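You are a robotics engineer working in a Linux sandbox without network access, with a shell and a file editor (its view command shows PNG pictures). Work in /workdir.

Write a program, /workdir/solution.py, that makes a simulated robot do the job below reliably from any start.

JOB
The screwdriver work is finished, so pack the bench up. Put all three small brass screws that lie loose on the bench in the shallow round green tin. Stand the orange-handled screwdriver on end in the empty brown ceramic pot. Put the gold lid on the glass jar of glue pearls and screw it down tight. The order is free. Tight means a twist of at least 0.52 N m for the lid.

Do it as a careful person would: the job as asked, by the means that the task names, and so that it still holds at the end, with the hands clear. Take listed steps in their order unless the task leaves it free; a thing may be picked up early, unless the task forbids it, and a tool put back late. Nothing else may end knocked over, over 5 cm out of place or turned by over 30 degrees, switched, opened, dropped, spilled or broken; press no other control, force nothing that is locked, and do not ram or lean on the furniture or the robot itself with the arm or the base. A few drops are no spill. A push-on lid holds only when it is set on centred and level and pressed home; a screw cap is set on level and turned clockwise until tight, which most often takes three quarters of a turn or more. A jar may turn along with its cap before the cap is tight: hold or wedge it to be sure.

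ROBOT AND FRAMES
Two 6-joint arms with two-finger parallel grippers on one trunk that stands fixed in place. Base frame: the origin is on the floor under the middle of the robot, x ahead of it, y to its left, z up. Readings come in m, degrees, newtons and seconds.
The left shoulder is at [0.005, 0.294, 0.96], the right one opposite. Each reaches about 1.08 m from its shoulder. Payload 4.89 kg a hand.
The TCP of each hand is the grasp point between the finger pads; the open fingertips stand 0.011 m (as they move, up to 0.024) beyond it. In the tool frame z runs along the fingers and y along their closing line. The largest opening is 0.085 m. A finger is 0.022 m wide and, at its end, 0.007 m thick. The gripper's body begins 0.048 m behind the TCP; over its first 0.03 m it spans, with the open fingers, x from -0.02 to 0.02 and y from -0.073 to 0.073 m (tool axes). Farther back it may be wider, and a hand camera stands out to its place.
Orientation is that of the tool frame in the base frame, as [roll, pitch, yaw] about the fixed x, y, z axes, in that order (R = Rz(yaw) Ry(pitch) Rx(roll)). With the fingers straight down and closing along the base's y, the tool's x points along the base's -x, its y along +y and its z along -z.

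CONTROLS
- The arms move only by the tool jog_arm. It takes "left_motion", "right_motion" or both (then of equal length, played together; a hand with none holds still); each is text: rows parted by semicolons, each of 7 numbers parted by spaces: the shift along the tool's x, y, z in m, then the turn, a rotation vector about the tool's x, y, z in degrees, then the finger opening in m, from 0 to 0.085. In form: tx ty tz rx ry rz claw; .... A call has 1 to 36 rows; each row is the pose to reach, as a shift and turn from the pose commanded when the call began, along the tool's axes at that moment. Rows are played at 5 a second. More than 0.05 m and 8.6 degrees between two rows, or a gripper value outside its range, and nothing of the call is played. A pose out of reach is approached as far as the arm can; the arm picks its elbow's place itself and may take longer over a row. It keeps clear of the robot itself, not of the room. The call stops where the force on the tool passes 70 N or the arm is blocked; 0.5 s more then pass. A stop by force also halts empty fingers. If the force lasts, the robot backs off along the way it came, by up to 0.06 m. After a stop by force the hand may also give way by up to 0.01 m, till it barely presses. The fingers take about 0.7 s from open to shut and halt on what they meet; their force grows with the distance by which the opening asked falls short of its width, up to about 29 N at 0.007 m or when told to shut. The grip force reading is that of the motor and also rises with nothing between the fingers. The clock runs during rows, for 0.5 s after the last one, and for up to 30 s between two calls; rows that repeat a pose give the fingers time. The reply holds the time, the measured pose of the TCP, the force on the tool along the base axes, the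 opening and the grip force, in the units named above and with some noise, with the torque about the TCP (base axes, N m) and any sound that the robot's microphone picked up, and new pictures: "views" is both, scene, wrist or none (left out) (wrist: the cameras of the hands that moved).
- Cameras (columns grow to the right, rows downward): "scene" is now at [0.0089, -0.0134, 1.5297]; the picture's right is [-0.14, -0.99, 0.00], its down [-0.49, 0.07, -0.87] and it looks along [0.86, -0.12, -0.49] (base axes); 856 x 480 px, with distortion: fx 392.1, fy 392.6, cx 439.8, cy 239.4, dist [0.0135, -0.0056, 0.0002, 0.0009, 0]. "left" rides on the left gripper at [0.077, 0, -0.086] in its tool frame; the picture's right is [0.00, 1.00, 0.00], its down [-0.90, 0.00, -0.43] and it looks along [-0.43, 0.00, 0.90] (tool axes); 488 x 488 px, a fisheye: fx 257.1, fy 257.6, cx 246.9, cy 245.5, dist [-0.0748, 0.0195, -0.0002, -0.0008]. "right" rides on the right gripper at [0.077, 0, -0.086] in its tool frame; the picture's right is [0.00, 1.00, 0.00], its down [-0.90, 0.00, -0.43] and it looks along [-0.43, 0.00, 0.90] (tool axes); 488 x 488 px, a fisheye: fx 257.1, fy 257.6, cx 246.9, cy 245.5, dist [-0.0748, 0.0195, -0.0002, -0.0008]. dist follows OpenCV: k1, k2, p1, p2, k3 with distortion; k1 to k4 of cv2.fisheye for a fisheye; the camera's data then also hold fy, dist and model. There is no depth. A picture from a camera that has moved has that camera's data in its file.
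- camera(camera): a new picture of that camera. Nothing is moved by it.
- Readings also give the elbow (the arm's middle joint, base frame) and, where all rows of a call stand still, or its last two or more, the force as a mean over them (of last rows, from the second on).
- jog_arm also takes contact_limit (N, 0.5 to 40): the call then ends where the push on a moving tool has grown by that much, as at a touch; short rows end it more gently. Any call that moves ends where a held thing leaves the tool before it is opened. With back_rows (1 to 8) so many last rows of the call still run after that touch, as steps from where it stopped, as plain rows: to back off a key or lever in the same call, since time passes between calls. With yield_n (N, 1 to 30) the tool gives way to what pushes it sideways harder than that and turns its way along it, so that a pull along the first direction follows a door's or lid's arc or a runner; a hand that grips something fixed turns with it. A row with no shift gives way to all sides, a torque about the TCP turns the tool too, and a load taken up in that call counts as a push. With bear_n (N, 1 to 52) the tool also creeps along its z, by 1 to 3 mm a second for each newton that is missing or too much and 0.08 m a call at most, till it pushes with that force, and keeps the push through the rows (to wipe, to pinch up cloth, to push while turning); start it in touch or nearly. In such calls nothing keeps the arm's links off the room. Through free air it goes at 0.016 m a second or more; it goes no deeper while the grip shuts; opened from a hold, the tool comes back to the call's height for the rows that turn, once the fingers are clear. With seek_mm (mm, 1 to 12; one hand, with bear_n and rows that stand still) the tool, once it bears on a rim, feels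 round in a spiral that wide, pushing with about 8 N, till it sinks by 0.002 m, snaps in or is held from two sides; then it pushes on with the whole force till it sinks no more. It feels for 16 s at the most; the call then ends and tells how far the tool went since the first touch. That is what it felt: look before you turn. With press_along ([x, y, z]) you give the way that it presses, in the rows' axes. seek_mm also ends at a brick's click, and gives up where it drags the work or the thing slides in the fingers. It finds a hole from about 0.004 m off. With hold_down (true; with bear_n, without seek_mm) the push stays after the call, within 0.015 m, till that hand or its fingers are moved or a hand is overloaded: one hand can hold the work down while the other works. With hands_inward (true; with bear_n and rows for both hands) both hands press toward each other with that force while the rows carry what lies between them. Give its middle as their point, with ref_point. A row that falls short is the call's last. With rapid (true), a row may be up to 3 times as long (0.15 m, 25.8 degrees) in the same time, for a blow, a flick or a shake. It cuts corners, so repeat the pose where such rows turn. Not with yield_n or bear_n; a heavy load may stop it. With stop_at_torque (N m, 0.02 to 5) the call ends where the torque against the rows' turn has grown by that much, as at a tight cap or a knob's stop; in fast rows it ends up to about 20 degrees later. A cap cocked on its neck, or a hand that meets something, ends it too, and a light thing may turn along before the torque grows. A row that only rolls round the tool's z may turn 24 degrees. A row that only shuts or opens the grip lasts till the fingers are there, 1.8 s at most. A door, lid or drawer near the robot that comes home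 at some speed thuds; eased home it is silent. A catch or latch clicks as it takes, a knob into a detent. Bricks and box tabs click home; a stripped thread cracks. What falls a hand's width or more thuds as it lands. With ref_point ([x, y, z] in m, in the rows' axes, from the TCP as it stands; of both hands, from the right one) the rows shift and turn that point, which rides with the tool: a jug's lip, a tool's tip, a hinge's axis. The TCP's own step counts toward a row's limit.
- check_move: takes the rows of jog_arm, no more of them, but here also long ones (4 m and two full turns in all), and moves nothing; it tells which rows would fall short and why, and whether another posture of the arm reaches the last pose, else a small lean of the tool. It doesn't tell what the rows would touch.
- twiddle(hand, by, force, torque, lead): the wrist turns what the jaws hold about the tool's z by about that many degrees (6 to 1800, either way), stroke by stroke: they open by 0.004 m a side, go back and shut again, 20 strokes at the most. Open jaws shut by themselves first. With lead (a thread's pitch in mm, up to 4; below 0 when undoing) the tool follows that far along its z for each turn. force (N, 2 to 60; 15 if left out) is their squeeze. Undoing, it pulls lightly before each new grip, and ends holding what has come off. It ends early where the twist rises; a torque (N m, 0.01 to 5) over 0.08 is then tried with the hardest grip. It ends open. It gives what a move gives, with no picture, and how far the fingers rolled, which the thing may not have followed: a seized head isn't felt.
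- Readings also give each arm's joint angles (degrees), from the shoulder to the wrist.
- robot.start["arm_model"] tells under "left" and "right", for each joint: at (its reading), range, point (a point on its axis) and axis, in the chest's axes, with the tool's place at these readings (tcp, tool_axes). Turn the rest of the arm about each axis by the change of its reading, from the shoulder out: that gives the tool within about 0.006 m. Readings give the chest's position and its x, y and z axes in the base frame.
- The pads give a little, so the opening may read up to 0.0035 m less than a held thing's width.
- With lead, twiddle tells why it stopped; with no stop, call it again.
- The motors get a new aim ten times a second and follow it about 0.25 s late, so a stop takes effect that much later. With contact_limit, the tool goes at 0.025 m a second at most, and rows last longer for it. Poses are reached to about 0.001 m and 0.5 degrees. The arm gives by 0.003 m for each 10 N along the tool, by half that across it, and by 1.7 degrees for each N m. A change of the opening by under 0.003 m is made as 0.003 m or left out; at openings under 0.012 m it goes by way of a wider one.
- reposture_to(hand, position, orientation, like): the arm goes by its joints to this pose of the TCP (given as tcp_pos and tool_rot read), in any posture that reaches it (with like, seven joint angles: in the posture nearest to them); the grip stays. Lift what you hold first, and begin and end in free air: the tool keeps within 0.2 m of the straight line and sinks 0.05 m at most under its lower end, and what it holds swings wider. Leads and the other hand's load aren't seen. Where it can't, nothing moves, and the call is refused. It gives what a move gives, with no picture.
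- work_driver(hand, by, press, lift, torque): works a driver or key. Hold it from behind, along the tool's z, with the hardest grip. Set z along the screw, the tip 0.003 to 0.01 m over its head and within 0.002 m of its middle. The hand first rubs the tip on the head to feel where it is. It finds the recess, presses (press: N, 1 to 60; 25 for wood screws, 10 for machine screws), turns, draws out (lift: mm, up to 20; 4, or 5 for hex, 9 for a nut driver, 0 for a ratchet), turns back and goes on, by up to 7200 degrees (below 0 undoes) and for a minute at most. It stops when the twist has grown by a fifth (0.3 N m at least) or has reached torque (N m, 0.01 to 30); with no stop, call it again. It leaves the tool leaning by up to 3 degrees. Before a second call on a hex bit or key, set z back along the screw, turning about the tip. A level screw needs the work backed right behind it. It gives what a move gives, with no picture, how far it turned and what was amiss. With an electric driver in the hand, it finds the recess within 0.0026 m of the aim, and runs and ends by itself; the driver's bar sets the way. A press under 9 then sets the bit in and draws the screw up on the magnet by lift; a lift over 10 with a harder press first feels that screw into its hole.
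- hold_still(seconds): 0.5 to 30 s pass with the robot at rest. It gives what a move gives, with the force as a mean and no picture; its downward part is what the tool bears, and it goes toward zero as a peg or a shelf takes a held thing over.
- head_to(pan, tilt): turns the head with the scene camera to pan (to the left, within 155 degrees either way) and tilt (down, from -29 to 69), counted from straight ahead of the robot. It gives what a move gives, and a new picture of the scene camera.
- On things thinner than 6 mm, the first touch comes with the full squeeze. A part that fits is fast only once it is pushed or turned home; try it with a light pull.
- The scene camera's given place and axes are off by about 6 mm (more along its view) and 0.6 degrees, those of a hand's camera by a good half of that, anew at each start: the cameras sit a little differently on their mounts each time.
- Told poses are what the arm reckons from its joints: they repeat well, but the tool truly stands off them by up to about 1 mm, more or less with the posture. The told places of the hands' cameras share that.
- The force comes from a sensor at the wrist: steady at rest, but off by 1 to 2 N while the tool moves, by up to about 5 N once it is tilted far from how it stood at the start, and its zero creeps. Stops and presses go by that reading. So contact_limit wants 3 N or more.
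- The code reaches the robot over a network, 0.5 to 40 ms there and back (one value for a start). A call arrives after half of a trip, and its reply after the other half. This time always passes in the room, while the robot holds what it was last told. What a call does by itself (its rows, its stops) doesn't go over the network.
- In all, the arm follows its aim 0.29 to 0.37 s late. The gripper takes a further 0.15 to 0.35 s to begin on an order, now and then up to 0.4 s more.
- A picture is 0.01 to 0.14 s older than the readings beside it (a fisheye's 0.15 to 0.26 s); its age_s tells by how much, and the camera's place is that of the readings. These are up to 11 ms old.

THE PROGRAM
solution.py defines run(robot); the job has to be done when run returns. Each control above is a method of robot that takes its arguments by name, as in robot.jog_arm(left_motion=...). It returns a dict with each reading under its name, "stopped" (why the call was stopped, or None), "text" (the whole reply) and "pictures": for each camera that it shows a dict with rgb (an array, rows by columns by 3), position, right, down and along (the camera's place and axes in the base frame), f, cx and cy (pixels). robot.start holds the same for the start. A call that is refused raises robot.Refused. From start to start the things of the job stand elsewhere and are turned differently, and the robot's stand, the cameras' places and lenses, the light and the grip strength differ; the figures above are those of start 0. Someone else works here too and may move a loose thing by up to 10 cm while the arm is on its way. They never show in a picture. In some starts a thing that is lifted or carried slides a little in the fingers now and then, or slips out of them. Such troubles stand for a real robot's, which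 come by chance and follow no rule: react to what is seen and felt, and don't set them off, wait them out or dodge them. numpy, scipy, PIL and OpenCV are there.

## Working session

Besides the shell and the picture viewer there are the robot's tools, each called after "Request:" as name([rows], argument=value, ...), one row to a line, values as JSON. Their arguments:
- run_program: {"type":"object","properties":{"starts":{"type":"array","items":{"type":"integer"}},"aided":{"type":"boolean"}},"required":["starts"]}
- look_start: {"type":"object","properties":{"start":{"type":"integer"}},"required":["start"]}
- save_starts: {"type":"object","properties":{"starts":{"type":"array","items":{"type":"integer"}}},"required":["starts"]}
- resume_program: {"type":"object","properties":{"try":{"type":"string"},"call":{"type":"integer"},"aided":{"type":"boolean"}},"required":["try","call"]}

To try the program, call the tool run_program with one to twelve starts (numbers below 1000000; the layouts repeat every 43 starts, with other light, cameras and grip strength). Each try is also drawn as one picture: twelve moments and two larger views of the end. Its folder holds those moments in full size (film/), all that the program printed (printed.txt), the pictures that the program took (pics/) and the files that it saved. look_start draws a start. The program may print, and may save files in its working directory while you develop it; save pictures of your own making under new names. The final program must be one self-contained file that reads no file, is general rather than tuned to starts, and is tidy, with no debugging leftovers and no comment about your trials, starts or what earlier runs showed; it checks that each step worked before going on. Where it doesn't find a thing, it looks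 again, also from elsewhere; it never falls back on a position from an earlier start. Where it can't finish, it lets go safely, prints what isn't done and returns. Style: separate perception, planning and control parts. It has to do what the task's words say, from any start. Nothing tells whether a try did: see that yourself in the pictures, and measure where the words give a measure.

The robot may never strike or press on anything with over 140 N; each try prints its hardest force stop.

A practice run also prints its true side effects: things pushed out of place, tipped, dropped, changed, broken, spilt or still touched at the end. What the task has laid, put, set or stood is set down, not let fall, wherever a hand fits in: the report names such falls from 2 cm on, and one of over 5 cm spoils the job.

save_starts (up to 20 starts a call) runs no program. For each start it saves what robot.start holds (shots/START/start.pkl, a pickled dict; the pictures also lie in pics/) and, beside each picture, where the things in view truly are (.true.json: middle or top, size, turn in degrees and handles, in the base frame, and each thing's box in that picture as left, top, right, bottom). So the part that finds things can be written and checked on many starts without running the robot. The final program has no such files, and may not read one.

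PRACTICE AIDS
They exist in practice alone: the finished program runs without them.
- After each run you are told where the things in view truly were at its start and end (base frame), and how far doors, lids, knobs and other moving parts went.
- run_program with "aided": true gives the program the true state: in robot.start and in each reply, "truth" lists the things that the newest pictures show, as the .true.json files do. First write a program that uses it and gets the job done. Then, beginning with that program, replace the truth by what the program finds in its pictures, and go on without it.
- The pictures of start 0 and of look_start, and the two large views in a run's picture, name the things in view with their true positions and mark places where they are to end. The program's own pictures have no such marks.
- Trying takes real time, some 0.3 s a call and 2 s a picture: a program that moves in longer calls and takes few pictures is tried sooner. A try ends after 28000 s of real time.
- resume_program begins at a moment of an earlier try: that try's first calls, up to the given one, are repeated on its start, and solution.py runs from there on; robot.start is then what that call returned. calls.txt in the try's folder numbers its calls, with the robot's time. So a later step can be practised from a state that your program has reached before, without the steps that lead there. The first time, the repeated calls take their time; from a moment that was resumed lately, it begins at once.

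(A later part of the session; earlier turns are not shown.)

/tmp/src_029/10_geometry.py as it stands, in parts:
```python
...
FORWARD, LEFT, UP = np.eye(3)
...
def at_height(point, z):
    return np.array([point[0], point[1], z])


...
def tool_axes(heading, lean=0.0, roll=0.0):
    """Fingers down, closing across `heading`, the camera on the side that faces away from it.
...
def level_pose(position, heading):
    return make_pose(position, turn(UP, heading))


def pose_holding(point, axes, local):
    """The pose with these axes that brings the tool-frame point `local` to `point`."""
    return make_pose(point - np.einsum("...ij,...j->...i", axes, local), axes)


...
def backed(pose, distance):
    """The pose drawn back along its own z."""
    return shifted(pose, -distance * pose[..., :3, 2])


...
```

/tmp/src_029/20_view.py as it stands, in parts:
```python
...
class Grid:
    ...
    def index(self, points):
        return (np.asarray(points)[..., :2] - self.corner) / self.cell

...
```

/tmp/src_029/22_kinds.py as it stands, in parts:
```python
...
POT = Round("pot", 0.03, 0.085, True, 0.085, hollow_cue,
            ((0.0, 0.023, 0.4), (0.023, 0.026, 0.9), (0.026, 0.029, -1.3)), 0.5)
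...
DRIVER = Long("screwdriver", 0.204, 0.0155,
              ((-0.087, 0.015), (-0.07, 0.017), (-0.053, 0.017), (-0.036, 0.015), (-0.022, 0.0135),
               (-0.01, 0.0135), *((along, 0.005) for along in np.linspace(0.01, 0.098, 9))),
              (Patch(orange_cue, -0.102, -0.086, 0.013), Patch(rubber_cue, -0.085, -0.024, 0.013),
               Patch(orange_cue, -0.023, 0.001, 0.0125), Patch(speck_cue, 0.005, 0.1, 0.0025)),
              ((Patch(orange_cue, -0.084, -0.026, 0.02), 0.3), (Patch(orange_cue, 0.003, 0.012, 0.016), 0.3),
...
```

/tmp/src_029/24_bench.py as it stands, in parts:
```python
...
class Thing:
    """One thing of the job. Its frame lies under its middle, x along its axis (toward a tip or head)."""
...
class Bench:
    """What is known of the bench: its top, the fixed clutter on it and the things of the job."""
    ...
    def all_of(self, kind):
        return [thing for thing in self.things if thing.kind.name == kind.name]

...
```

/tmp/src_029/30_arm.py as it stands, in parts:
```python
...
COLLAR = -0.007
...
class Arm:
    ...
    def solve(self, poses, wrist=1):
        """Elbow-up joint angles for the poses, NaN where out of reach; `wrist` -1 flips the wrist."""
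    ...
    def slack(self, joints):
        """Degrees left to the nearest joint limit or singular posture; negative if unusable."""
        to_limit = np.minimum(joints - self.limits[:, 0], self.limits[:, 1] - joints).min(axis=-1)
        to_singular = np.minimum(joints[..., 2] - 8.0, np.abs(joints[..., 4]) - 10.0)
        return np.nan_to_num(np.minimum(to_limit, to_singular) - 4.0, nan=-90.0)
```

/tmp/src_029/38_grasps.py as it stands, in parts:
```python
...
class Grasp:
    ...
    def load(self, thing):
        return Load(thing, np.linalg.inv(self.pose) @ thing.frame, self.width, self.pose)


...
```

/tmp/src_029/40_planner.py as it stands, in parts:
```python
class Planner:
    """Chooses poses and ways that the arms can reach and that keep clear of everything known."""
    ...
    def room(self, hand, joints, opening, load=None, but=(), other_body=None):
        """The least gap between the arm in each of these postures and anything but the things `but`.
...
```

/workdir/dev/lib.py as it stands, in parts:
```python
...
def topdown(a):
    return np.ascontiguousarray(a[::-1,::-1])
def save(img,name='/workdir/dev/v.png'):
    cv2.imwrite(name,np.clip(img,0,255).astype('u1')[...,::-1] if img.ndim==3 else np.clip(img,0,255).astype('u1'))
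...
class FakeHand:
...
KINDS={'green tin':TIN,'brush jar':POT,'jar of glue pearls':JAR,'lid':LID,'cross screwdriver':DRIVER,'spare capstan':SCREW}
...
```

View /workdir/runs/029_start29/film.png

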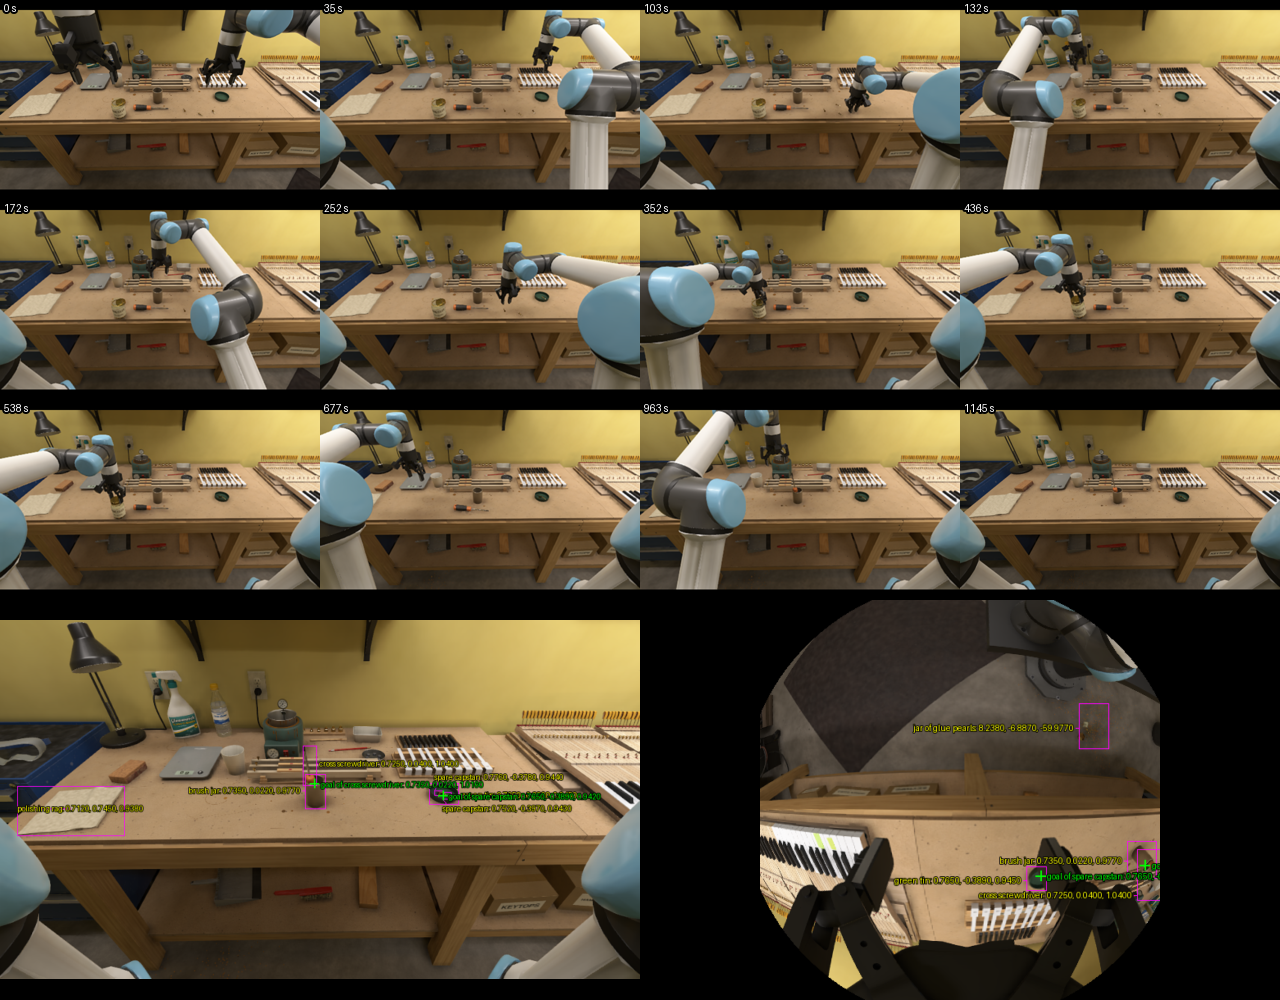

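View /workdir/runs/029_start26/film.png

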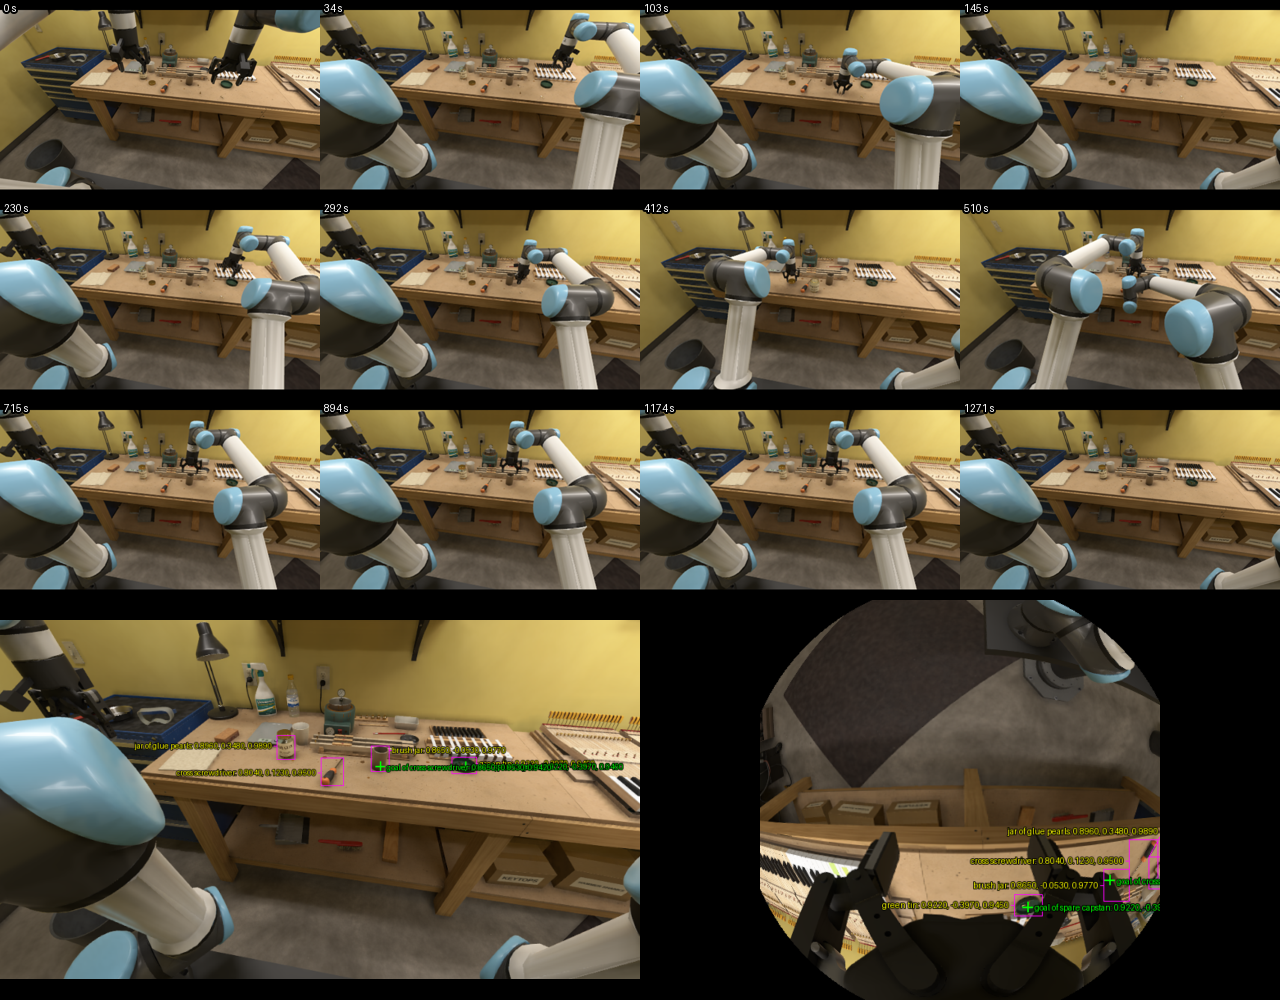

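```bash
cd /workdir && grep -n "seal_jar" runs/029_start29/trace.txt | head -2; awk '/^seal_jar/{f=1} f{print}' runs/029_start29/trace.txt | grep -v '^sense\|^review' | cut -c1-170 | head -130
```

```text
223:seal_jar cpu 97
379:!! seal_jar the lid does not find its seat on the jar 
seal_jar cpu 97
inspect jar cpu 97
    112 330s r jog 18  (0.4168 -0.6158 0.3195 h0 l0 r0) w0.0851 [-0.5, 1.0, 0.1] g0 Tz 0.0 
    113 334s l jog 18  (0.6863 0.2280 0.1729 h0 l0 r0) w0.0851 [-0.4, -0.1, 0.0] g0 Tz 0.02 
    114 camera left pic 32
relocate jar cpu 98
  -> jar (0.6100 0.2287 h0) fit 0.95 err (1 -0) z0.054 yaw+83 tilt0
    115 339s l jog 18  (0.4170 0.6160 0.3196 h0 l0 r0) w0.0851 [0.2, -0.3, 0.0] g0 Tz 0.02 
capping jar cpu 98
  -> right (0.6054 0.2270 0.0520 h-160 l-80 r0) t60/90 cost 0.0
pick lid cpu 98
transfer lid cpu 98
  -> left (0.7210 0.2489 0.0227 h-50 l0 r0) o0.080 cost 0.2
    116 345s l jog 20  (0.7198 0.2484 0.0841 h-50 l0 r0) w0.0804 [0.2, 0.0, 0.8] g0 Tz 0.02 
    117 camera left pic 33
relocate lid cpu 99
  -> lid (0.7224 0.2491 h0) fit 0.79 err (2 -1) z0.007 yaw+90 tilt0
transfer lid cpu 99
  -> left (0.7224 0.2491 0.0227 h-50 l0 r0) o0.080 cost 0.0
    118 347s l jog 4  (0.7227 0.2483 0.0821 h-50 l0 r0) w0.0804 [-0.3, -0.2, 0.4] g0 Tz 0.01 
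    119 352s l jog 22 c (0.7226 0.2492 0.0231 h-50 l0 r0) w0.0804 [-0.2, -0.3, 0.3] g0 Tz 0.01 
    120 355s l jog 3  (0.7226 0.2493 0.0232 h-50 l0 r0) w0.0577 [-0.2, -0.2, 0.6] g37 Tz 0.02 
    121 356s l jog 4  (0.7227 0.2491 0.0397 h-50 l0 r0) w0.0577 [0.1, -0.2, -0.2] g37 Tz -0.02 
place cpu 99
    122 360s l jog 14  (0.6479 0.1965 0.1448 h-40 l0 r0) w0.0577 [0.9, -0.4, -0.1] g37 Tz -0.01 
    123 camera left pic 34
  LOAD lid pic 34 true-expected in tool mm [2. 0. 1.] tilt 0
relocate jar cpu 100
  -> jar (0.6102 0.2288 h0) fit 0.87 err (1 -0) z0.054 yaw+83 tilt0
    124 363s l jog 6  (0.6101 0.2293 0.1447 h-30 l0 r1) w0.0577 [0.5, -0.5, 0.4] g36 Tz 0.0 
    125 364s l jog 2  (0.6103 0.2284 0.1378 h-30 l0 r0) w0.0577 [0.0, -0.3, 0.3] g37 Tz 0.0 
  -> [[0.15, -0.15, 0.4], [0.01, 0.01, 0.0]]
    130 369s l jog 15 c (0.6104 0.2286 0.1312 h-30 l0 r0) w0.0577 [0.1, -0.2, 1.2] g37 Tz 0.01 stopped in row 4 (left hand): the force on the tool changed by as much as w
    131 372s l jog 8 bh (0.6105 0.2282 0.1271 h-30 l0 r0) w0.0577 [0.1, -0.6, 0.4] g36 Tz 0.02 
  -> [[-0.05, -0.45, 4.25], [0.07, 0.09, 0.01]]
    136 377s l jog 2  (0.6098 0.2282 0.1285 h-30 l0 r0) w0.0577 [0.3, -0.5, -2.2] g37 Tz 0.01 
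  -> [[0.1, -0.55, -2.25], [0.08, 0.0, 0.01]]
    141 382s l jog 5 c (0.6103 0.2286 0.1237 h-30 l0 r0) w0.0577 [0.7, -0.7, -1.3] g37 Tz 0.0 
    142 383s l jog 2  (0.6090 0.2293 0.1375 h-30 l0 r0) w0.0577 [0.4, -0.5, -2.0] g36 Tz 0.0 
  -> [[0.48, -0.45, -2.3], [0.06, 0.05, -0.0]]
    147 389s l jog 15 c (0.6092 0.2294 0.1231 h-30 l1 r0) w0.0577 [-0.2, -0.5, -1.5] g36 Tz 0.01 stopped in row 7 (left hand): the force on the tool changed by as much as
    148 392s l jog 8 bh (0.6090 0.2294 0.1228 h-30 l1 r0) w0.0577 [-0.1, -0.4, 0.3] g36 Tz 0.02 
  -> [[-0.2, -0.32, 0.12], [0.05, -0.04, 0.02]]
    153 397s l jog 2  (0.6089 0.2292 0.1264 h-30 l1 r0) w0.0577 [0.1, -0.3, -2.2] g37 Tz 0.01 
  -> [[-0.08, -0.48, -2.1], [0.06, 0.0, 0.0]]
    158 402s l jog 2  (0.6102 0.2311 0.1379 h-30 l0 r0) w0.0577 [0.0, -0.4, -1.8] g36 Tz 0.0 
  -> [[0.12, -0.52, -1.9], [0.06, -0.01, -0.0]]
    163 408s l jog 15 c (0.6112 0.2301 0.1228 h-30 l0 r0) w0.0577 [0.0, -0.4, -1.5] g37 Tz 0.02 stopped in row 8 (left hand): the force on the tool changed by as much as 
    164 410s l jog 8 bh (0.6113 0.2302 0.1226 h-30 l0 r0) w0.0577 [0.3, 0.2, 0.5] g37 Tz 0.02 
  -> [[0.03, -0.12, 0.5], [0.02, -0.02, 0.02]]
    169 415s l jog 2  (0.6111 0.2304 0.1259 h-30 l0 r0) w0.0577 [0.2, 0.0, -1.8] g37 Tz 0.02 
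  -> [[0.18, -0.02, -1.92], [-0.01, 0.01, 0.03]]
    174 420s l jog 2  (0.6121 0.2283 0.1379 h-30 l1 r0) w0.0577 [0.2, -0.2, -1.9] g37 Tz 0.0 
  -> [[0.05, 0.0, -1.78], [0.0, 0.0, -0.02]]
    179 426s l jog 15 c (0.6121 0.2284 0.1228 h-30 l1 r0) w0.0577 [-0.3, -0.5, -1.4] g37 Tz 0.03 stopped in row 8 (left hand): the force on the tool changed by as much as
    180 429s l jog 8 bh (0.6123 0.2282 0.1227 h-30 l1 r0) w0.0577 [-0.1, -0.4, 0.7] g36 Tz 0.03 
  -> [[-0.02, -0.52, 0.5], [0.09, -0.01, 0.03]]
    185 434s l jog 2  (0.6123 0.2283 0.1261 h-30 l1 r0) w0.0577 [0.3, -0.4, -1.7] g37 Tz 0.01 
  -> [[0.42, -0.18, -1.85], [0.02, 0.04, 0.01]]
    190 439s l jog 2  (0.6128 0.2304 0.1378 h-30 l0 r0) w0.0577 [0.1, -0.2, -2.0] g37 Tz -0.01 
  -> [[0.18, -0.3, -1.83], [0.04, 0.01, -0.01]]
    195 445s l jog 15 c (0.6128 0.2298 0.1228 h-30 l0 r0) w0.0577 [0.0, -0.1, -1.6] g37 Tz 0.04 stopped in row 8 (left hand): the force on the tool changed by as much as 
    196 447s l jog 8 bh (0.6129 0.2301 0.1226 h-30 l0 r0) w0.0577 [-0.2, 0.0, 0.5] g36 Tz 0.02 
  -> [[-0.25, 0.05, 1.12], [-0.02, -0.05, 0.02]]
    201 452s l jog 2  (0.6130 0.2302 0.1259 h-30 l0 r0) w0.0577 [0.4, -0.4, -2.0] g37 Tz 0.01 
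  -> [[0.22, -0.22, -1.88], [0.03, 0.02, 0.02]]
    206 458s l jog 2  (0.6139 0.2282 0.1378 h-30 l1 r0) w0.0577 [0.1, -0.4, -1.9] g37 Tz -0.01 
  -> [[-0.18, -0.35, -1.98], [0.03, -0.04, 0.0]]
    211 464s l jog 15 c (0.6143 0.2282 0.1229 h-30 l1 r0) w0.0577 [-0.1, -0.3, -1.4] g36 Tz 0.02 stopped in row 8 (left hand): the force on the tool changed by as much as
    212 466s l jog 8 bh (0.6146 0.2287 0.1227 h-30 l1 r0) w0.0577 [-0.2, -0.4, 0.5] g37 Tz 0.02 
  -> [[-0.1, -0.48, 1.03], [0.07, -0.0, 0.02]]
    217 471s l jog 2  (0.6144 0.2288 0.1261 h-30 l1 r0) w0.0577 [0.0, -0.1, -1.7] g37 Tz -0.01 
  -> [[0.12, -0.08, -2.0], [0.01, -0.0, -0.02]]
    222 476s l jog 2  (0.6127 0.2301 0.1374 h-30 l0 r0) w0.0577 [0.4, -0.5, -2.6] g37 Tz 0.0 
  -> [[0.22, -0.38, -2.38], [0.07, 0.02, 0.0]]
    227 482s l jog 15 c (0.6134 0.2291 0.1229 h-30 l0 r0) w0.0577 [0.0, -0.4, -1.6] g37 Tz 0.02 stopped in row 8 (left hand): the force on the tool changed by as much as 
    228 484s l jog 8 bh (0.6136 0.2292 0.1227 h-30 l0 r0) w0.0577 [0.1, -0.5, 0.7] g37 Tz 0.02 
  -> [[0.1, -0.52, 0.57], [0.07, 0.02, 0.02]]
    233 490s l jog 2  (0.6133 0.2291 0.1268 h-30 l0 r0) w0.0577 [-0.1, -0.1, -1.8] g37 Tz 0.0 
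  -> [[-0.02, -0.1, -1.85], [0.02, 0.0, 0.0]]
    238 495s l jog 2  (0.6107 0.2294 0.1375 h-30 l0 r0) w0.0577 [-0.1, -0.3, -1.8] g36 Tz 0.0 
  -> [[0.02, -0.32, -1.92], [0.06, -0.0, 0.0]]
    243 501s l jog 15 c (0.6110 0.2295 0.1227 h-30 l0 r0) w0.0577 [-0.3, -0.6, -1.7] g37 Tz 0.02 stopped in row 8 (left hand): the force on the tool changed by as much as
    244 503s l jog 8 bh (0.6107 0.2294 0.1227 h-30 l0 r0) w0.0577 [0.7, -0.6, 0.8] g36 Tz 0.02 
  -> [[0.48, -0.8, 0.8], [0.13, -0.03, 0.02]]
    249 508s l jog 2  (0.6107 0.2296 0.1259 h-30 l0 r0) w0.0577 [0.0, -0.8, -2.3] g36 Tz 0.03 
  -> [[0.02, -0.68, -2.02], [0.09, -0.0, 0.02]]
    254 513s l jog 2  (0.6137 0.2315 0.1377 h-30 l0 r0) w0.0577 [-0.6, -0.8, -2.1] g37 Tz 0.0 
  -> [[-0.35, -0.88, -1.88], [0.13, -0.07, -0.01]]
    259 519s l jog 15 c (0.6135 0.2314 0.1228 h-30 l1 r0) w0.0577 [-0.2, 0.0, -1.6] g37 Tz 0.0 stopped in row 8 (left hand): the force on the tool changed by as much as w
    260 522s l jog 8 bh (0.6137 0.2314 0.1226 h-30 l1 r0) w0.0577 [0.0, -0.2, 0.6] g36 Tz 0.0 
  -> [[0.05, -0.08, 0.45], [0.02, 0.02, 0.0]]
    265 527s l jog 2  (0.6138 0.2312 0.1260 h-30 l1 r0) w0.0577 [0.2, -0.2, -1.6] g36 Tz 0.01 
  -> [[0.25, -0.15, -1.78], [0.02, 0.02, 0.01]]
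    270 532s l jog 2  (0.6115 0.2302 0.1378 h-30 l0 r0) w0.0577 [0.2, 0.1, -2.3] g37 Tz 0.0 
  -> [[0.1, -0.08, -2.25], [0.02, 0.0, 0.0]]
    275 538s l jog 15 c (0.6121 0.2301 0.1228 h-30 l0 r0) w0.0577 [0.4, -0.3, -1.4] g37 Tz 0.0 stopped in row 8 (left hand): the force on the tool changed by as much as w
    276 540s l jog 8 bh (0.6121 0.2297 0.1227 h-30 l0 r0) w0.0577 [0.1, 0.6, 0.5] g37 Tz 0.01 
  -> [[-0.05, 0.52, 0.48], [0.04, -0.02, 0.01]]
    281 545s l jog 2  (0.6122 0.2299 0.1263 h-30 l0 r0) w0.0577 [0.2, -0.7, -1.9] g37 Tz 0.01 
  -> [[0.15, -0.45, -2.0], [0.06, 0.02, 0.01]]
    286 550s l jog 2  (0.6133 0.2304 0.1377 h-30 l0 r0) w0.0577 [0.2, -0.5, -2.3] g37 Tz 0.0 
  -> [[0.3, -0.22, -2.25], [0.02, 0.04, 0.0]]
    291 556s l jog 15 c (0.6135 0.2304 0.1230 h-30 l0 r0) w0.0577 [0.0, -1.2, -1.8] g37 Tz 0.03 stopped in row 7 (left hand): the force on the tool changed by as much as 
    292 559s l jog 8 bh (0.6137 0.2304 0.1228 h-30 l0 r0) w0.0577 [0.1, -1.1, 0.4] g37 Tz 0.02 
  -> [[0.02, -0.78, 0.4], [0.1, 0.01, 0.02]]
    297 564s l jog 2  (0.6137 0.2303 0.1259 h-30 l0 r0) w0.0577 [-0.2, -0.4, -1.7] g37 Tz 0.01 
  -> [[-0.25, -0.38, -1.9], [0.04, -0.04, 0.0]]
    302 569s l jog 2  (0.6114 0.2323 0.1376 h-30 l0 r0) w0.0577 [0.4, -0.5, -2.0] g36 Tz 0.01 
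  -> [[0.1, -0.42, -2.02], [0.05, 0.01, 0.01]]
    307 575s l jog 15 c (0.6125 0.2324 0.1229 h-30 l0 r0) w0.0577 [0.0, -0.6, -1.4] g36 Tz 0.02 stopped in row 8 (left hand): the force on the tool changed by as much as 
    308 577s l jog 8 bh (0.6125 0.2326 0.1227 h-30 l0 r0) w0.0577 [-0.2, -0.5, 0.5] g37 Tz 0.02 
  -> [[-0.3, -0.57, 0.6], [0.1, -0.03, 0.01]]
    313 582s l jog 2  (0.6124 0.2325 0.1260 h-30 l0 r0) w0.0577 [0.0, -0.5, -1.7] g37 Tz 0.02 
  -> [[-0.1, -0.52, -1.5], [0.07, -0.02, 0.01]]
    318 587s l jog 2  (0.6102 0.2284 0.1378 h-30 l1 r0) w0.0577 [0.0, -0.5, -1.9] g37 Tz 0.01 
!! place the lid does not find its seat on the jar 
!! seal_jar the lid does not find its seat on the jar 
put_back cpu 101
    319 593s l jog 17 c (0.6523 0.1641 0.1435 h-35 l0 r1) w0.0577 [0.8, -1.2, 1.1] g37 Tz 0.0 stopped in row 6 (left hand): the force on the tool changed by as much as wa
    320 594s l jog 27 c (0.6522 0.1640 0.1437 h-35 l0 r1) w0.0577 [-0.3, -0.7, 0.0] g37 Tz 0.02 stopped in row 3 (left hand): the force on the tool changed by as much as 
    321 596s l jog 3  (0.6523 0.1640 0.1436 h-35 l0 r1) w0.0736 [0.2, -0.4, 0.4] g0 Tz 0.03 heard: crash, thud, thud
    322 598s l jog 9  (0.6514 0.1635 0.2030 h-35 l0 r1) w0.0736 [-0.3, -0.5, -0.4] g0 Tz 0.0 
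survey cpu 102
    323 601s l jog 8  (0.7769 0.2818 0.1859 h-30 l0 r0) w0.0851 [-0.5, -0.5, 0.4] g0 Tz -0.01 
    324 camera left pic 35
    325 605s l jog 15  (0.8239 0.1564 0.1848 h-110 l0 r0) w0.0851 [0.3, -0.1, 0.0] g0 Tz 0.0 
    326 camera left pic 36
    327 611s l jog 22  (0.7828 0.1265 0.1852 h20 l0 r0) w0.0851 [0.2, -0.1, 0.4] g0 Tz 0.01 
    328 camera left pic 37
```

```bash
cd /workdir && cat > /tmp/s2.py <<'E'
import glob,re,sys
for d in sorted(glob.glob('/workdir/runs/02[2-9]_*')):
    try: L=open(d+'/trace.txt').read().split('\n')
    except: continue
    idx=[i for i,l in enumerate(L) if ' bh (' in l]
    if not idx: continue
    out=[]
    for l in L[idx[0]-4:idx[-1]+9]:
        m=re.match(r'    \d+ \d+s . jog \d+ (\w*) \((\S+) (\S+) (\S+) .*?\) w(\S+) \[(.*?)\]',l)
        if m:
            k=m.group(1)
            out.append({'c':'c','bh':'P','':'m'}.get(k,k)+'%.1f'%(float(m.group(4))*1e3)+('*' if 'stopped' in l else '')+(' open' if float(m.group(5))>0.065 else ''))
        elif l.startswith('  -> [['):
            out.append('F%+.1f'%eval(l[5:])[0][2])
    s=' '.join(out)
    print(d[-11:],s[:330])
E
python3 /tmp/s2.py
```

```text
022_start12 m136.3 F+0.3 c129.1* P121.4 F+4.3 m123.6 F-2.5 c121.4* m121.4 open m181.1 open
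022_start28 m135.6 F-0.7 c127.8* P127.0 F+3.8 m129.0 F-0.9 m135.0 F-1.4 c120.6* P120.6 F+4.1 m122.8 F-0.7 m135.6 F-1.0 c127.3* P127.1 F+3.8 m129.0 F-0.5 m134.8 F-0.9 c120.7* P120.6 F+3.0 m122.5 F-0.6 m135.1 F-1.3 c127.3* P123.7 F+3.1 m125.1 F-3.3 c120.5 m134.3 F-2.9 c120.7* P120.5 F+2.4 m122.3 F-2.6 c120.5* m120.6 open m180.5 open
/022_start3 m136.5 F+0.3 c129.4* P129.2 F+3.6 m131.1 F-0.1 m136.2 F-0.4 c128.4* P120.9 F+4.2 m123.7 F-2.2 c120.9* m120.9 open m180.9 open
/022_start5 m136.2 F-0.3 c129.5* P129.1 F+4.0 m131.5 F-0.4 m135.6 F-0.5 c129.4* P129.4 F+3.7 m131.4 F-0.5 m135.6 F-0.6 c129.1* P128.9 F+3.8 m131.6 F-0.2 m135.8 F-0.7 c120.5* P120.4 F+3.5 m121.9 F-2.3 c120.7* m120.7 open m180.7 open
/022_start6 m136.9 F+0.3 c121.6* P121.5 F+4.1 m123.8 F-1.9 c121.7* m121.8 open m181.5 open
/022_start9 m137.7 F-0.4 c130.7* P130.7 F+4.0 m133.1 F-0.6 m137.4 F-0.6 c130.6* P130.3 F+3.8 m132.4 F-0.3 m137.7 F-0.6 c130.5* P130.3 F+3.9 m132.4 F-0.1 m137.2 F-0.1 c122.6* P122.5 F+3.4 m124.5 F-2.0 c122.3* m122.3 open m182.4 open
024_start28 m134.7 F-0.7 c127.5* P121.6 F+3.3 m124.6 F-0.8 m135.0 F-0.2 c125.9* P124.1 F+3.0 m125.9 F-0.8 m134.7 F-0.5 c122.5* P119.4 F+3.2 m120.6 F-2.7 c119.3* m119.4 open m179.0 open
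025_start14 m136.0 F-0.8 c128.3* P128.3 F+4.3 m129.9 F-1.2 m135.6 F-1.8 c119.9* P119.9 F+3.6 m121.2 F-2.8 c120.1* m120.1 open m179.7 open
025_start17 m135.7 F+1.2 c120.5* P120.4 F+4.0 m122.6 F-1.5 c120.5* m120.5 open m180.0 open
025_start21 m137.0 F+0.1 c130.4* P130.3 F+3.9 m133.3 F+0.2 m137.6 F-0.1 c130.5* P130.5 F+4.1 m132.8 F+0.4 m137.5 F+0.2 c130.2* P130.1 F+3.4 m132.9 F-0.1 m137.1 F-0.1 c130.5* P130.3 F+4.6 m133.2 F+0.3 m137.4 F+0.0 c121.9* P121.8 F+3.8 m123.1 F-1.6 c121.9* m121.9 open m181.6 open
/025_start5 m136.6 F-0.4 c129.5* P129.0 F+3.8 m132.8 F-0.2 m135.9 F-0.5 c121.0* P121.0 F+4.5 m122.8 F-1.9 c120.9* m120.9 open m180.8 open
026_start10 m135.7 F-1.4 c120.8* P120.8 F+3.8 m121.3 F-3.5 c121.1* m121.1 open m181.0 open
026_start11 m136.4 F+0.4 c121.4* P121.4 F+3.8 m122.6 F-1.8 c121.6* m121.6 open m180.8 open
026_start13 m137.5 F+0.1 c122.0* P122.0 F+4.4 m124.2 F-2.2 c121.9* m121.9 open m182.1 open
026_start14 m136.0 F-0.1 c129.0* P128.8 F+3.5 m129.5 F-1.5 c128.8* m128.8 open m189.0 open
026_start15 m136.7 F+0.3 c129.8* P129.7 F+4.2 m132.4 F-0.2 m136.1 F-0.2 c129.3* P122.4 F+4.2 m124.2 F+0.2 m136.6 F+0.0 c128.8* P128.6 F+4.1 m131.8 F+0.3 m136.1 m136.9 F-0.2 c121.4* P121.2 F+3.9 m122.5 F-1.9 c121.1* m121.2 open m180.8 open
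026_start16 m135.3 F-0.1 c128.7* P128.6 F+3.4 m130.3 F-0.4 m135.8 F-0.6 c120.2* P120.3 F+3.6 m121.4 F-2.0 c120.2* m120.2 open m178.5 open
026_start18 m135.8 F+0.7 c129.5* P129.3 F+4.3 m132.2 F-0.1 m135.9 F-0.3 c121.1* P121.0 F+3.6 m123.4 F-1.6 c121.1* m121.2 open m181.4 open
026_start19 m136.9 F-0.7 c129.8* P129.7 F+4.3 m132.8 F-0.4 m136.8 F-0.3 c121.4* P121.3 F+3.9 m122.8 F-1.6 m137.7 m135.9 F-2.4 c121.7* P121.5 F+2.3 m123.7 F-2.8 c121.7* m121.7 open m180.9 open
026_start20 m135.7 F+2.1 c128.6* P128.5 F+4.6 m132.9 F+2.2 m135.0 F+1.7 c128.2* P128.1 F+4.0 m131.7 F+1.6 m135.1 F+1.6 c128.4* P128.4 F+4.5 m132.6 F+2.5 m135.3 F+1.8 c127.5* P127.4 F+3.7 m131.7 F+2.7 m135.7 F+2.1 c128.3* P128.3 F+4.0 m132.2 F+2.2 m135.4 F+1.9 c127.4* P127.3 F+4.3 m131.4 F+2.2 m135.5 F+1.7 c127.2* P127.2 F+4.2 m131.1 F+2.3 m
026_start22 m136.3 F+0.1 c129.3* P129.1 F+4.0 m131.8 F-0.3 m135.8 F-0.6 c129.2* P129.0 F+1.9 m130.3 F-2.0 c125.8 m136.1 F-2.3 c121.1* P121.0 F+2.6 m123.2 F-1.9 c120.8* m120.8 open m180.9 open
/026_start7 m137.7 F-0.5 c123.0* P123.0 F+3.9 m124.0 F-2.9 c122.8* m122.8 open m177.4 open
/026_start8 m136.4 F+0.6 c121.8* P121.6 F+4.0 m123.6 F-1.4 c121.5* m121.5 open m181.5 open
029_start13 m136.8 F-0.3 c121.8* P121.7 F+4.3 m123.0 F-1.8 c121.7* m121.7 open m181.5 open
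029_start15 m136.7 F+0.2 c129.7* P129.6 F+5.8 m131.5 F+0.1 m135.7 F-0.3 c121.5* P121.5 F+3.5 m122.6 F-1.8 c121.3* m121.4 open m180.8 open
029_start19 m137.0 F-0.2 c129.8* P122.0 F+4.0 m123.1 F-2.1 c122.1* m122.1 open m181.9 open
029_start20 m135.4 F+1.4 c128.6* P128.5 F+6.6 m131.2 F+1.2 m135.3 F+1.4 c128.6* P128.4 F+6.0 m130.8 F+1.9 m135.7 F+1.9 c128.3* P128.2 F+6.7 m130.4 F+1.9 m135.3 F+0.9 c128.3* P128.2 F+6.0 m131.3 F+2.4 m135.2 F+1.9 c117.6* P117.5 F+7.3 m118.6 F+0.5 c117.5* m117.4 open m177.2 open
029_start22 m136.5 F+0.3 c128.7* P121.3 F+5.0 m122.5 F-1.9 c121.4* m121.4 open m180.7 open
029_start23 m136.6 F+0.3 c119.9* P119.8 F+4.7 m121.1 F-1.7 c119.7* m119.7 open m180.1 open
029_start24 m136.0 F-0.0 c120.8* P120.7 F+4.9 m122.3 F-2.0 c120.8* m120.9 open m180.9 open
029_start25 m135.8 F+0.5 c127.8* P127.6 F+4.8 m129.5 F-0.0 m135.8 F-0.6 c128.4* P120.0 F+4.1 m121.2 F-2.2 c120.0* m120.0 open m179.8 open
029_start26 m135.6 F+0.2 c128.2* P128.1 F+5.6 m129.9 F-0.5 m135.1 F-0.4 c119.8* P119.8 F+3.6 m121.4 F-2.3 c120.1* m120.2 open m179.8 open
029_start27 m136.6 F+0.2 c129.5* P121.0 F+6.5 m121.2 F-2.0 c120.9* m121.0 open m180.5 open
029_start29 m137.8 F+0.4 c131.2* P127.1 F+4.2 m128.5 F-2.2 c123.7 m137.5 F-2.3 c123.1* P122.8 F+0.1 m126.4 F-2.1 m137.9 F-1.9 c122.8* P122.6 F+0.5 m125.9 F-1.9 m137.9 F-1.8 c122.8* P122.7 F+0.5 m126.1 F-1.9 m137.8 F-1.8 c122.8* P122.6 F+1.1 m125.9 F-1.9 m137.8 F-2.0 c122.9* P122.7 F+1.0 m126.1 F-2.0 m137.4 F-2.4 c122.9* P122.7 F+0.6 m126.8 
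/029_start3 m135.9 F+0.4 c120.7* P120.6 F+5.4 m121.7 F-2.2 c120.5* m120.5 open m180.3 open
```

```bash
cd /workdir && awk '/^pack_screws/{f=1} f{print}' runs/029_start26/trace.txt | grep -v '^sense\|^review' | cut -c1-190 | head -62; grep -n "find_things" -A9 runs/029_start26/trace.txt | head -24
```

```text
pack_screws cpu 33
inspect tin cpu 33
    22 89s r jog 21  (0.8633 -0.2774 0.1139 h110 l0 r0) w0.0851 [0.3, -0.1, 0.5] g0 Tz 0.0 
    23 camera right pic 9
relocate tin cpu 35
  -> tin (0.8883 -0.3492 h0) fit 0.92 err (1 -1) z0.010 yaw+11 tilt0
  TIN count 0 area 0 pic 9
pick screw cpu 35
transfer screw cpu 35
  -> right (0.7476 -0.1369 0.0228 h173 l0 r0) o0.028 cost 0.2
    24 95s r jog 15  (0.7478 -0.1369 0.0827 h173 l0 r0) w0.0281 [0.0, -0.2, 0.3] g0 Tz -0.01 
    25 camera right pic 10
relocate screw cpu 37
  -> screw (0.7565 -0.1390 h172) fit 0.98 err (0 -1) z0.005 yaw-1 tilt0
transfer screw cpu 38
  -> right (0.7476 -0.1379 0.0228 h173 l0 r0) o0.028 cost 0.0
    26 99s r jog 4  (0.7479 -0.1378 0.0830 h173 l0 r0) w0.0281 [0.1, 0.0, 0.5] g0 Tz 0.0 
    27 103s r jog 23 c (0.7479 -0.1380 0.0236 h173 l0 r0) w0.0281 [0.2, 0.1, 1.0] g0 Tz 0.0 stopped in row 21 (right hand): the force on the tool changed by as much as was asked; the command
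    28 104s r jog 2  (0.7479 -0.1380 0.0236 h173 l0 r0) w0.0281 [0.0, 0.3, 0.3] g0 Tz 0.0 
    29 106s r jog 3  (0.7480 -0.1381 0.0239 h173 l0 r0) w0.0220 [0.4, -0.2, 1.5] g0 Tz 0.0 
    30 108s r jog 3  (0.7476 -0.1373 0.0241 h173 l0 r0) w0.0160 [0.4, -0.2, 1.6] g0 Tz -0.01 
    31 109s r jog 3  (0.7476 -0.1377 0.0241 h173 l0 r0) w0.0103 [0.7, -0.2, 3.0] g26 Tz -0.02 
    32 111s r jog 4  (0.7476 -0.1376 0.0409 h173 l0 r0) w0.0103 [0.0, 0.1, 0.4] g26 Tz -0.02 
place cpu 39
    33 115s r jog 15  (0.8544 -0.3214 0.0590 h140 l0 r0) w0.0099 [-0.1, -0.4, 0.9] g26 Tz 0.0 
    34 camera right pic 11
  LOAD screw pic 11 true-expected in tool mm [-5. -2. 10.] tilt 81
relocate tin cpu 40
  -> tin (0.8919 -0.3533 h0) fit 0.96 err (1 -0) z0.010 yaw+10 tilt0
    35 117s r jog 6  (0.8955 -0.3571 0.0573 h140 l0 r0) w0.0099 [-0.4, -0.7, 0.8] g26 Tz -0.02 
    36 118s r jog 2  (0.8975 -0.3569 0.0584 h140 l0 r0) w0.0099 [0.3, -0.1, -0.1] g26 Tz -0.01 
    37 120s r jog 19 c (0.8969 -0.3566 0.0462 h140 l0 r0) w0.0099 [-0.4, -0.2, 1.3] g25 Tz 0.0 stopped in row 5 (right hand): the force on the tool changed by as much as was asked; the comma
    38 121s r jog 2  (0.8965 -0.3579 0.0579 h140 l0 r0) w0.0099 [0.3, 0.0, 0.2] g26 Tz -0.02 
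!! place the screw did not come to rest at the height where it should 
!! pack_screws the screw did not come to rest at the height where it should 
put_back cpu 40
    39 134s r jog 17 c (0.7484 -0.1373 0.0484 h173 l0 r0) w0.0099 [0.1, -1.0, 0.2] g26 Tz -0.01 
    40 135s r jog 18 c (0.7483 -0.1372 0.0463 h173 l0 r0) w0.0099 [0.2, -0.5, 1.3] g26 Tz -0.02 stopped in row 3 (right hand): the force on the tool changed by as much as was asked; the comm
    41 136s r jog 3  (0.7483 -0.1372 0.0463 h173 l0 r0) w0.0213 [0.2, -0.5, 0.2] g0 Tz -0.01 
    42 139s r jog 9  (0.7486 -0.1375 0.1063 h173 l0 r0) w0.0213 [0.0, -0.2, 0.6] g0 Tz -0.02 
survey cpu 40
    43 145s r jog 29  (0.4196 -0.6176 0.3206 h0 l0 r0) w0.0213 [1.0, -0.3, 0.5] g0 Tz -0.01 
    44 150s l jog 16  (0.7671 0.3817 0.1838 h-30 l0 r0) w0.0851 [0.1, -0.4, 0.0] g0 Tz -0.02 
    45 camera left pic 12
    46 154s l jog 15  (0.8524 0.2468 0.1827 h-110 l0 r0) w0.0851 [-0.3, -0.3, 0.0] g0 Tz -0.02 
    47 camera left pic 13
    48 160s l jog 22  (0.7728 0.2270 0.1835 h20 l0 r0) w0.0851 [0.3, -0.2, 0.2] g0 Tz -0.01 
    49 camera left pic 14
    50 164s l jog 17  (0.8606 0.1438 0.1698 h110 l-12 r0) w0.0851 [-0.8, -0.4, 0.1] g0 Tz 0.01 
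    51 camera left pic 15
    52 170s l jog 23  (0.4154 0.6147 0.3179 h0 l0 r0) w0.0851 [0.2, -0.4, -0.3] g0 Tz -0.02 
    53 175s r jog 15  (0.7672 -0.4324 0.1837 h30 l0 r0) w0.0847 [0.2, -0.6, 0.2] g0 Tz -0.01 
    54 camera right pic 16
    55 179s r jog 15  (0.8535 -0.3076 0.1834 h110 l0 r0) w0.0847 [0.3, -0.4, 0.6] g0 Tz 0.0 
    56 camera right pic 17
    57 185s r jog 22  (0.7720 -0.2760 0.1836 h-20 l0 r0) w0.0847 [0.6, -0.1, 0.2] g0 Tz 0.0 
    58 camera right pic 18
    59 190s r jog 18  (0.8415 -0.2167 0.1833 h-120 l0 r0) w0.0847 [0.1, -0.7, 0.7] g0 Tz 0.0 
    60 camera right pic 19
    61 196s r jog 25  (0.7502 0.0079 0.1829 h30 l0 r0) w0.0847 [0.2, -0.8, 0.4] g0 Tz 0.0 
    62 camera right pic 20
    63 202s r jog 24  (0.4182 -0.6180 0.3163 h0 l0 r0) w0.0847 [0.1, -0.3, 0.0] g0 Tz 0.0 
23:find_things cpu 5
24-  -> level 0.9343 edge 0.682
25-     tin (0.8876 -0.3484 h0) fit 0.83 err (1 -0) z0.010 yaw+11 tilt0
26-     pot (0.8646 -0.0533 h0) fit 1.02 err (-0 -0) z0.042 yaw+121 tilt0
27-     jar (0.8946 0.3498 h0) fit 0.65 err (1 3) z0.054 yaw+83 tilt0
28-     lid (0.8198 0.2503 h0) fit 0.65 err (-0 0) z0.007 yaw+90 tilt0
29-     screwdriver (0.8035 0.1240 h-14) fit 0.58 err (-1 1) z0.015 yaw-2 tilt0
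30-     screw (0.7565 -0.1380 h172) fit 0.86 err (0 0) z0.005 yaw-1 tilt0
31-     screw (0.7255 -0.2900 h36) fit 0.84 err (1 0) z0.005 yaw+0 tilt0
32-     screw (0.8420 -0.1315 h24) fit 0.83 err (2 1) z0.005 yaw-2 tilt0
--
100:find_things cpu 46
101-  -> level 0.9343 edge 0.682
102-     tin (0.9233 -0.3982 h0) fit 0.85 err (1 -0) z0.010 yaw+12 tilt0
103-     pot (0.8656 -0.0534 h0) fit 1.00 err (1 -0) z0.042 yaw+121 tilt0
104-     jar (0.8941 0.3483 h0) fit 0.94 err (0 1) z0.054 yaw+83 tilt0
105-     lid (0.8187 0.2516 h0) fit 0.71 err (-1 2) z0.007 yaw+90 tilt0
106-     screwdriver (0.8050 0.1240 h-13) fit 0.59 err (1 1) z0.015 yaw-0 tilt0
107-     screw (0.7255 -0.2900 h36) fit 0.87 err (2 0) z0.005 yaw+0 tilt0
108-     screw (0.8420 -0.1315 h27) fit 0.87 err (2 1) z0.005 yaw+1 tilt0
109-     screw (0.7600 -0.1430 h-37) fit 0.85 err (2 -2) z0.002 yaw+6 tilt132
--
418:find_things cpu 99
419-  -> level 0.9343 edge 0.682
```

```bash
cd /workdir && cat dev/lib.py; cat /tmp/u1.py; ls shots | tr '\n' ' '; for d in runs/02[2-9]_*; do grep -h -m1 "^     screwdriver" $d/trace.txt 2>/dev/null | sed "s|^|$d|" ; done | awk '{print $1,$3,$4,$5}' | sort -t t -k3 -n -u
```

```text
import glob,pickle,sys,time
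src=''.join(open(f).read() for f in sorted(glob.glob('/workdir/src/*.py')))
if 'class Trouble' not in src: src='class Trouble(Exception): pass\n'+src
open('/tmp/sol_all.py','w').write(src)
exec(compile(src,'/tmp/sol_all.py','exec'))
STARTS=sorted(int(f.split('/')[-1][:-4]) for f in glob.glob('/workdir/dev/data/*.pkl'))
def load(i):
    d=pickle.load(open(f'/workdir/dev/data/{i}.pkl','rb')); L={}; V=[]
    V.append(None)
    for s,p,T in d['views'][1:]:
        L.setdefault(s,Lens(p)); v=View(p,L[s],OPEN); v.side=s; v.rgb=p['rgb']; V.append(v)
    tr={}
    for t in d['truth']: tr.setdefault(t['name'],[]).append(t)
    return V[0],V[1:],tr,d['off']
def topdown(a):
    return np.ascontiguousarray(a[::-1,::-1])
def save(img,name='/workdir/dev/v.png'):
    cv2.imwrite(name,np.clip(img,0,255).astype('u1')[...,::-1] if img.ndim==3 else np.clip(img,0,255).astype('u1'))
def loadc(i):
    sc,V,tr,off=load(i); z,a,b=pickle.load(open('/workdir/dev/mounts.pkl','rb'))[i]
    V[0].lens.mount=a; V[-1].lens.mount=b
    return sc,V,tr,off,z
class FakeHand:
    def __init__(s,side):
        s.side=side; s.arm=Arm(pickle.load(open('/workdir/shots/0/start.pkl','rb')),side); s.joints=PARKED.copy(); s.opening=s.width=OPEN; s.load=None; s.wrist=1
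    @property
    def pose(s): return s.arm.poses(s.joints)
KINDS={'green tin':TIN,'brush jar':POT,'jar of glue pearls':JAR,'lid':LID,'cross screwdriver':DRIVER,'spare capstan':SCREW}
LAYOUTS=[i for i in STARTS if i<100]
def world(i):
    B=Bench(); B.level,B.edge,B.relief=pickle.load(open(f'/workdir/dev/benches/{i}.pkl','rb'))
    for t in pickle.load(open(f'/workdir/dev/data/{i}.pkl','rb'))['truth']:
        if t['name'] in KINDS: B.things.append(Thing(KINDS[t['name']],level_pose(at_height(t['centre'],B.level),t['yaw'])))
    H=[FakeHand('left'),FakeHand('right')]
    return B,H,Planner(B,H)
def describe(T):
    y,l,r=Rotation.from_matrix(T[:3,:3]).as_euler('xyz',degrees=True)[::-1]
    return 'h%d l%d r%d'%(wrap(y-180),round(l),round(wrap(180-r)))
exec(open('/workdir/dev/lib.py').read())
def runviews(run):
    D=pickle.load(open(f'/workdir/runs/{run}/log.pkl','rb')); out=[]; L={}
    for n,side,r,R in D['log']:
        if side=='scene': out.append(None); continue
        p=r['pictures'][side]
        if side not in L: L[side]=Lens(p); L[side].mount=D['mounts'][side]
        v=View(p,L[side],R[side+'_width']); v.rgb=p['rgb']; v.truth=r.get('truth',[]); out.append(v)
    return D,out
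0 1 10 11 12 13 14 15 16 17 18 19 2 20 21 22 23 24 25 26 27 28 29 3 4 5 6 7 8 9 runs/027_start0 (0.6120 0.0485 h-100)
runs/027_start1 (0.7115 0.0710 h-71)
runs/022_start3 (0.7345 0.1850 h-101)
runs/022_start5 (0.6755 0.0630 h67)
runs/022_start6 (0.6090 0.1305 h96)
runs/026_start7 (0.7600 0.0085 h-89)
runs/026_start8 (0.6590 0.1345 h-78)
runs/022_start9 (0.7110 0.0575 h-90)
runs/026_start10 (0.6575 -0.0475 h80)
runs/026_start11 (0.6690 0.0165 h106)
runs/022_start12 (0.6100 0.0915 h77)
runs/026_start13 (0.6790 0.0520 h-97)
runs/025_start14 (0.7900 -0.0855 h-10)
runs/026_start15 (0.6685 0.0430 h96)
runs/026_start16 (0.7105 0.1085 h-91)
runs/024_start17 (0.7365 0.0015 h-66)
runs/026_start18 (0.6985 0.0355 h-94)
runs/026_start19 (0.7095 0.0595 h-90)
runs/026_start20 (0.6675 0.1535 h-103)
runs/024_start21 (0.7305 0.0095 h87)
runs/026_start22 (0.6780 -0.0985 h-121)
runs/027_start23 (0.6195 0.0025 h88)
runs/029_start24 (0.7210 0.0465 h95)
runs/027_start25 (0.6755 0.0400 h-68)
runs/029_start26 (0.8035 0.1240 h-14)
runs/029_start27 (0.7175 0.1315 h-69)
runs/022_start28 (0.6525 0.1905 h-83)
runs/027_start29 (0.6600 0.0580 h-90)
```

```bash
cd /workdir && cat >> /tmp/u1.py <<'E'
def runworld(run,which=0):
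    D=pickle.load(open(f'/workdir/runs/{run}/log.pkl','rb'))
    B=Bench(); B.level,B.edge,B.relief=D['level'],D['edge'],D['relief']
    seen={}
    for n,side,r,R in (D['log'][:9] if which==0 else D['log'][-9:]):
        for t in r.get('truth',[]):
            if t['name'] in KINDS: seen[(t['name'],round(t['centre'][0],2),round(t['centre'][1],2))]=t
    for t in seen.values(): B.things.append(Thing(KINDS[t['name']],level_pose(at_height(t['centre'],B.level),t['yaw'])))
    H=[FakeHand('left'),FakeHand('right')]
    return B,H,Planner(B,H)
E
cat > /tmp/d1.py <<'E'
exec(open('/tmp/u1.py').read())
B,H,P=runworld('029_start26')
d=B.all_of(DRIVER)[0]; pot=B.all_of(POT)[0]
print(d.place,d.heading,B.edge)
for h in H:
  for lean in (45,30,15,0,-15,-30):
    axes=tool_axes(d.heading,-lean)
    collar=d.place+COLLAR*d.frame[:3,0]
    pose=pose_holding(collar+DRIVER.axis_height*UP,axes,[0,0,0.012])
    for b in (0,0.06):
        j=h.arm.solve(backed(pose,b)[None]); 
        print(h.side,lean,b,j.round(),h.arm.slack(j).round(), P.room(h,j,0.05,but=(d,)).round(3) if np.isfinite(j).all() else '')
img=np.dstack([B.relief*3000]*3)
for t in B.things:
    i=B.AREA.index(t.place); cv2.circle(img,(int(i[1]),int(i[0])),4,(255,0,0),-1)
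save(cv2.resize(topdown(img),None,fx=1.5,fy=1.5))
E
OMP_NUM_THREADS=1 python3 /tmp/d1.py
```

```text
[0.804      0.123      0.93426736] -13.000000000000002 0.682
left 45 0 [[12. nan nan nan 91. -1.]] [-90.] 
left 45 0.06 [[12. nan nan nan 90. -0.]] [-90.] 
left 30 0 [[12. nan nan nan 90. -1.]] [-90.] 
left 30 0.06 [[12. nan nan nan 90. -1.]] [-90.] 
left 15 0 [[12. 58. 26. 69. 90. -1.]] [14.] [0.021]
left 15 0.06 [[12. nan nan nan 90. -1.]] [-90.] 
left 0 0 [[12. 44. 55. 99. 90. -1.]] [43.] [0.023]
left 0 0.06 [[12. 43. 48. 91. 90. -1.]] [36.] [0.064]
left -15 0 [[ 12.  36.  74. 125.  90.  -1.]] [62.] [0.021]
left -15 0.06 [[ 12.  32.  72. 119.  90.  -1.]] [60.] [0.065]
left -30 0 [[ 12.  33.  87. 150.  89.  -1.]] [73.] [0.02]
left -30 0.06 [[ 12.  26.  90. 146.  89.  -1.]] [70.] [0.065]
right 45 0 [[22. nan nan nan 66. 26.]] [-90.] 
right 45 0.06 [[20. nan nan nan 67. 25.]] [-90.] 
right 30 0 [[23. nan nan nan 73. 32.]] [-90.] 
right 30 0.06 [[22. nan nan nan 73. 31.]] [-90.] 
right 15 0 [[25. nan nan nan 81. 37.]] [-90.] 
right 15 0.06 [[25. nan nan nan 81. 37.]] [-90.] 
right 0 0 [[28. nan nan nan 90. 41.]] [-90.] 
right 0 0.06 [[28. nan nan nan 90. 41.]] [-90.] 
right -15 0 [[ 31.  62.  26.  99. 100.  43.]] [14.] [0.021]
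right -15 0.06 [[ 32.  61.  19.  91. 100.  44.]] [7.] [0.049]
right -30 0 [[ 34.  55.  45. 122. 111.  43.]] [33.] [0.02]
right -30 0.06 [[ 35.  51.  46. 117. 112.  44.]] [34.] [0.052]
```

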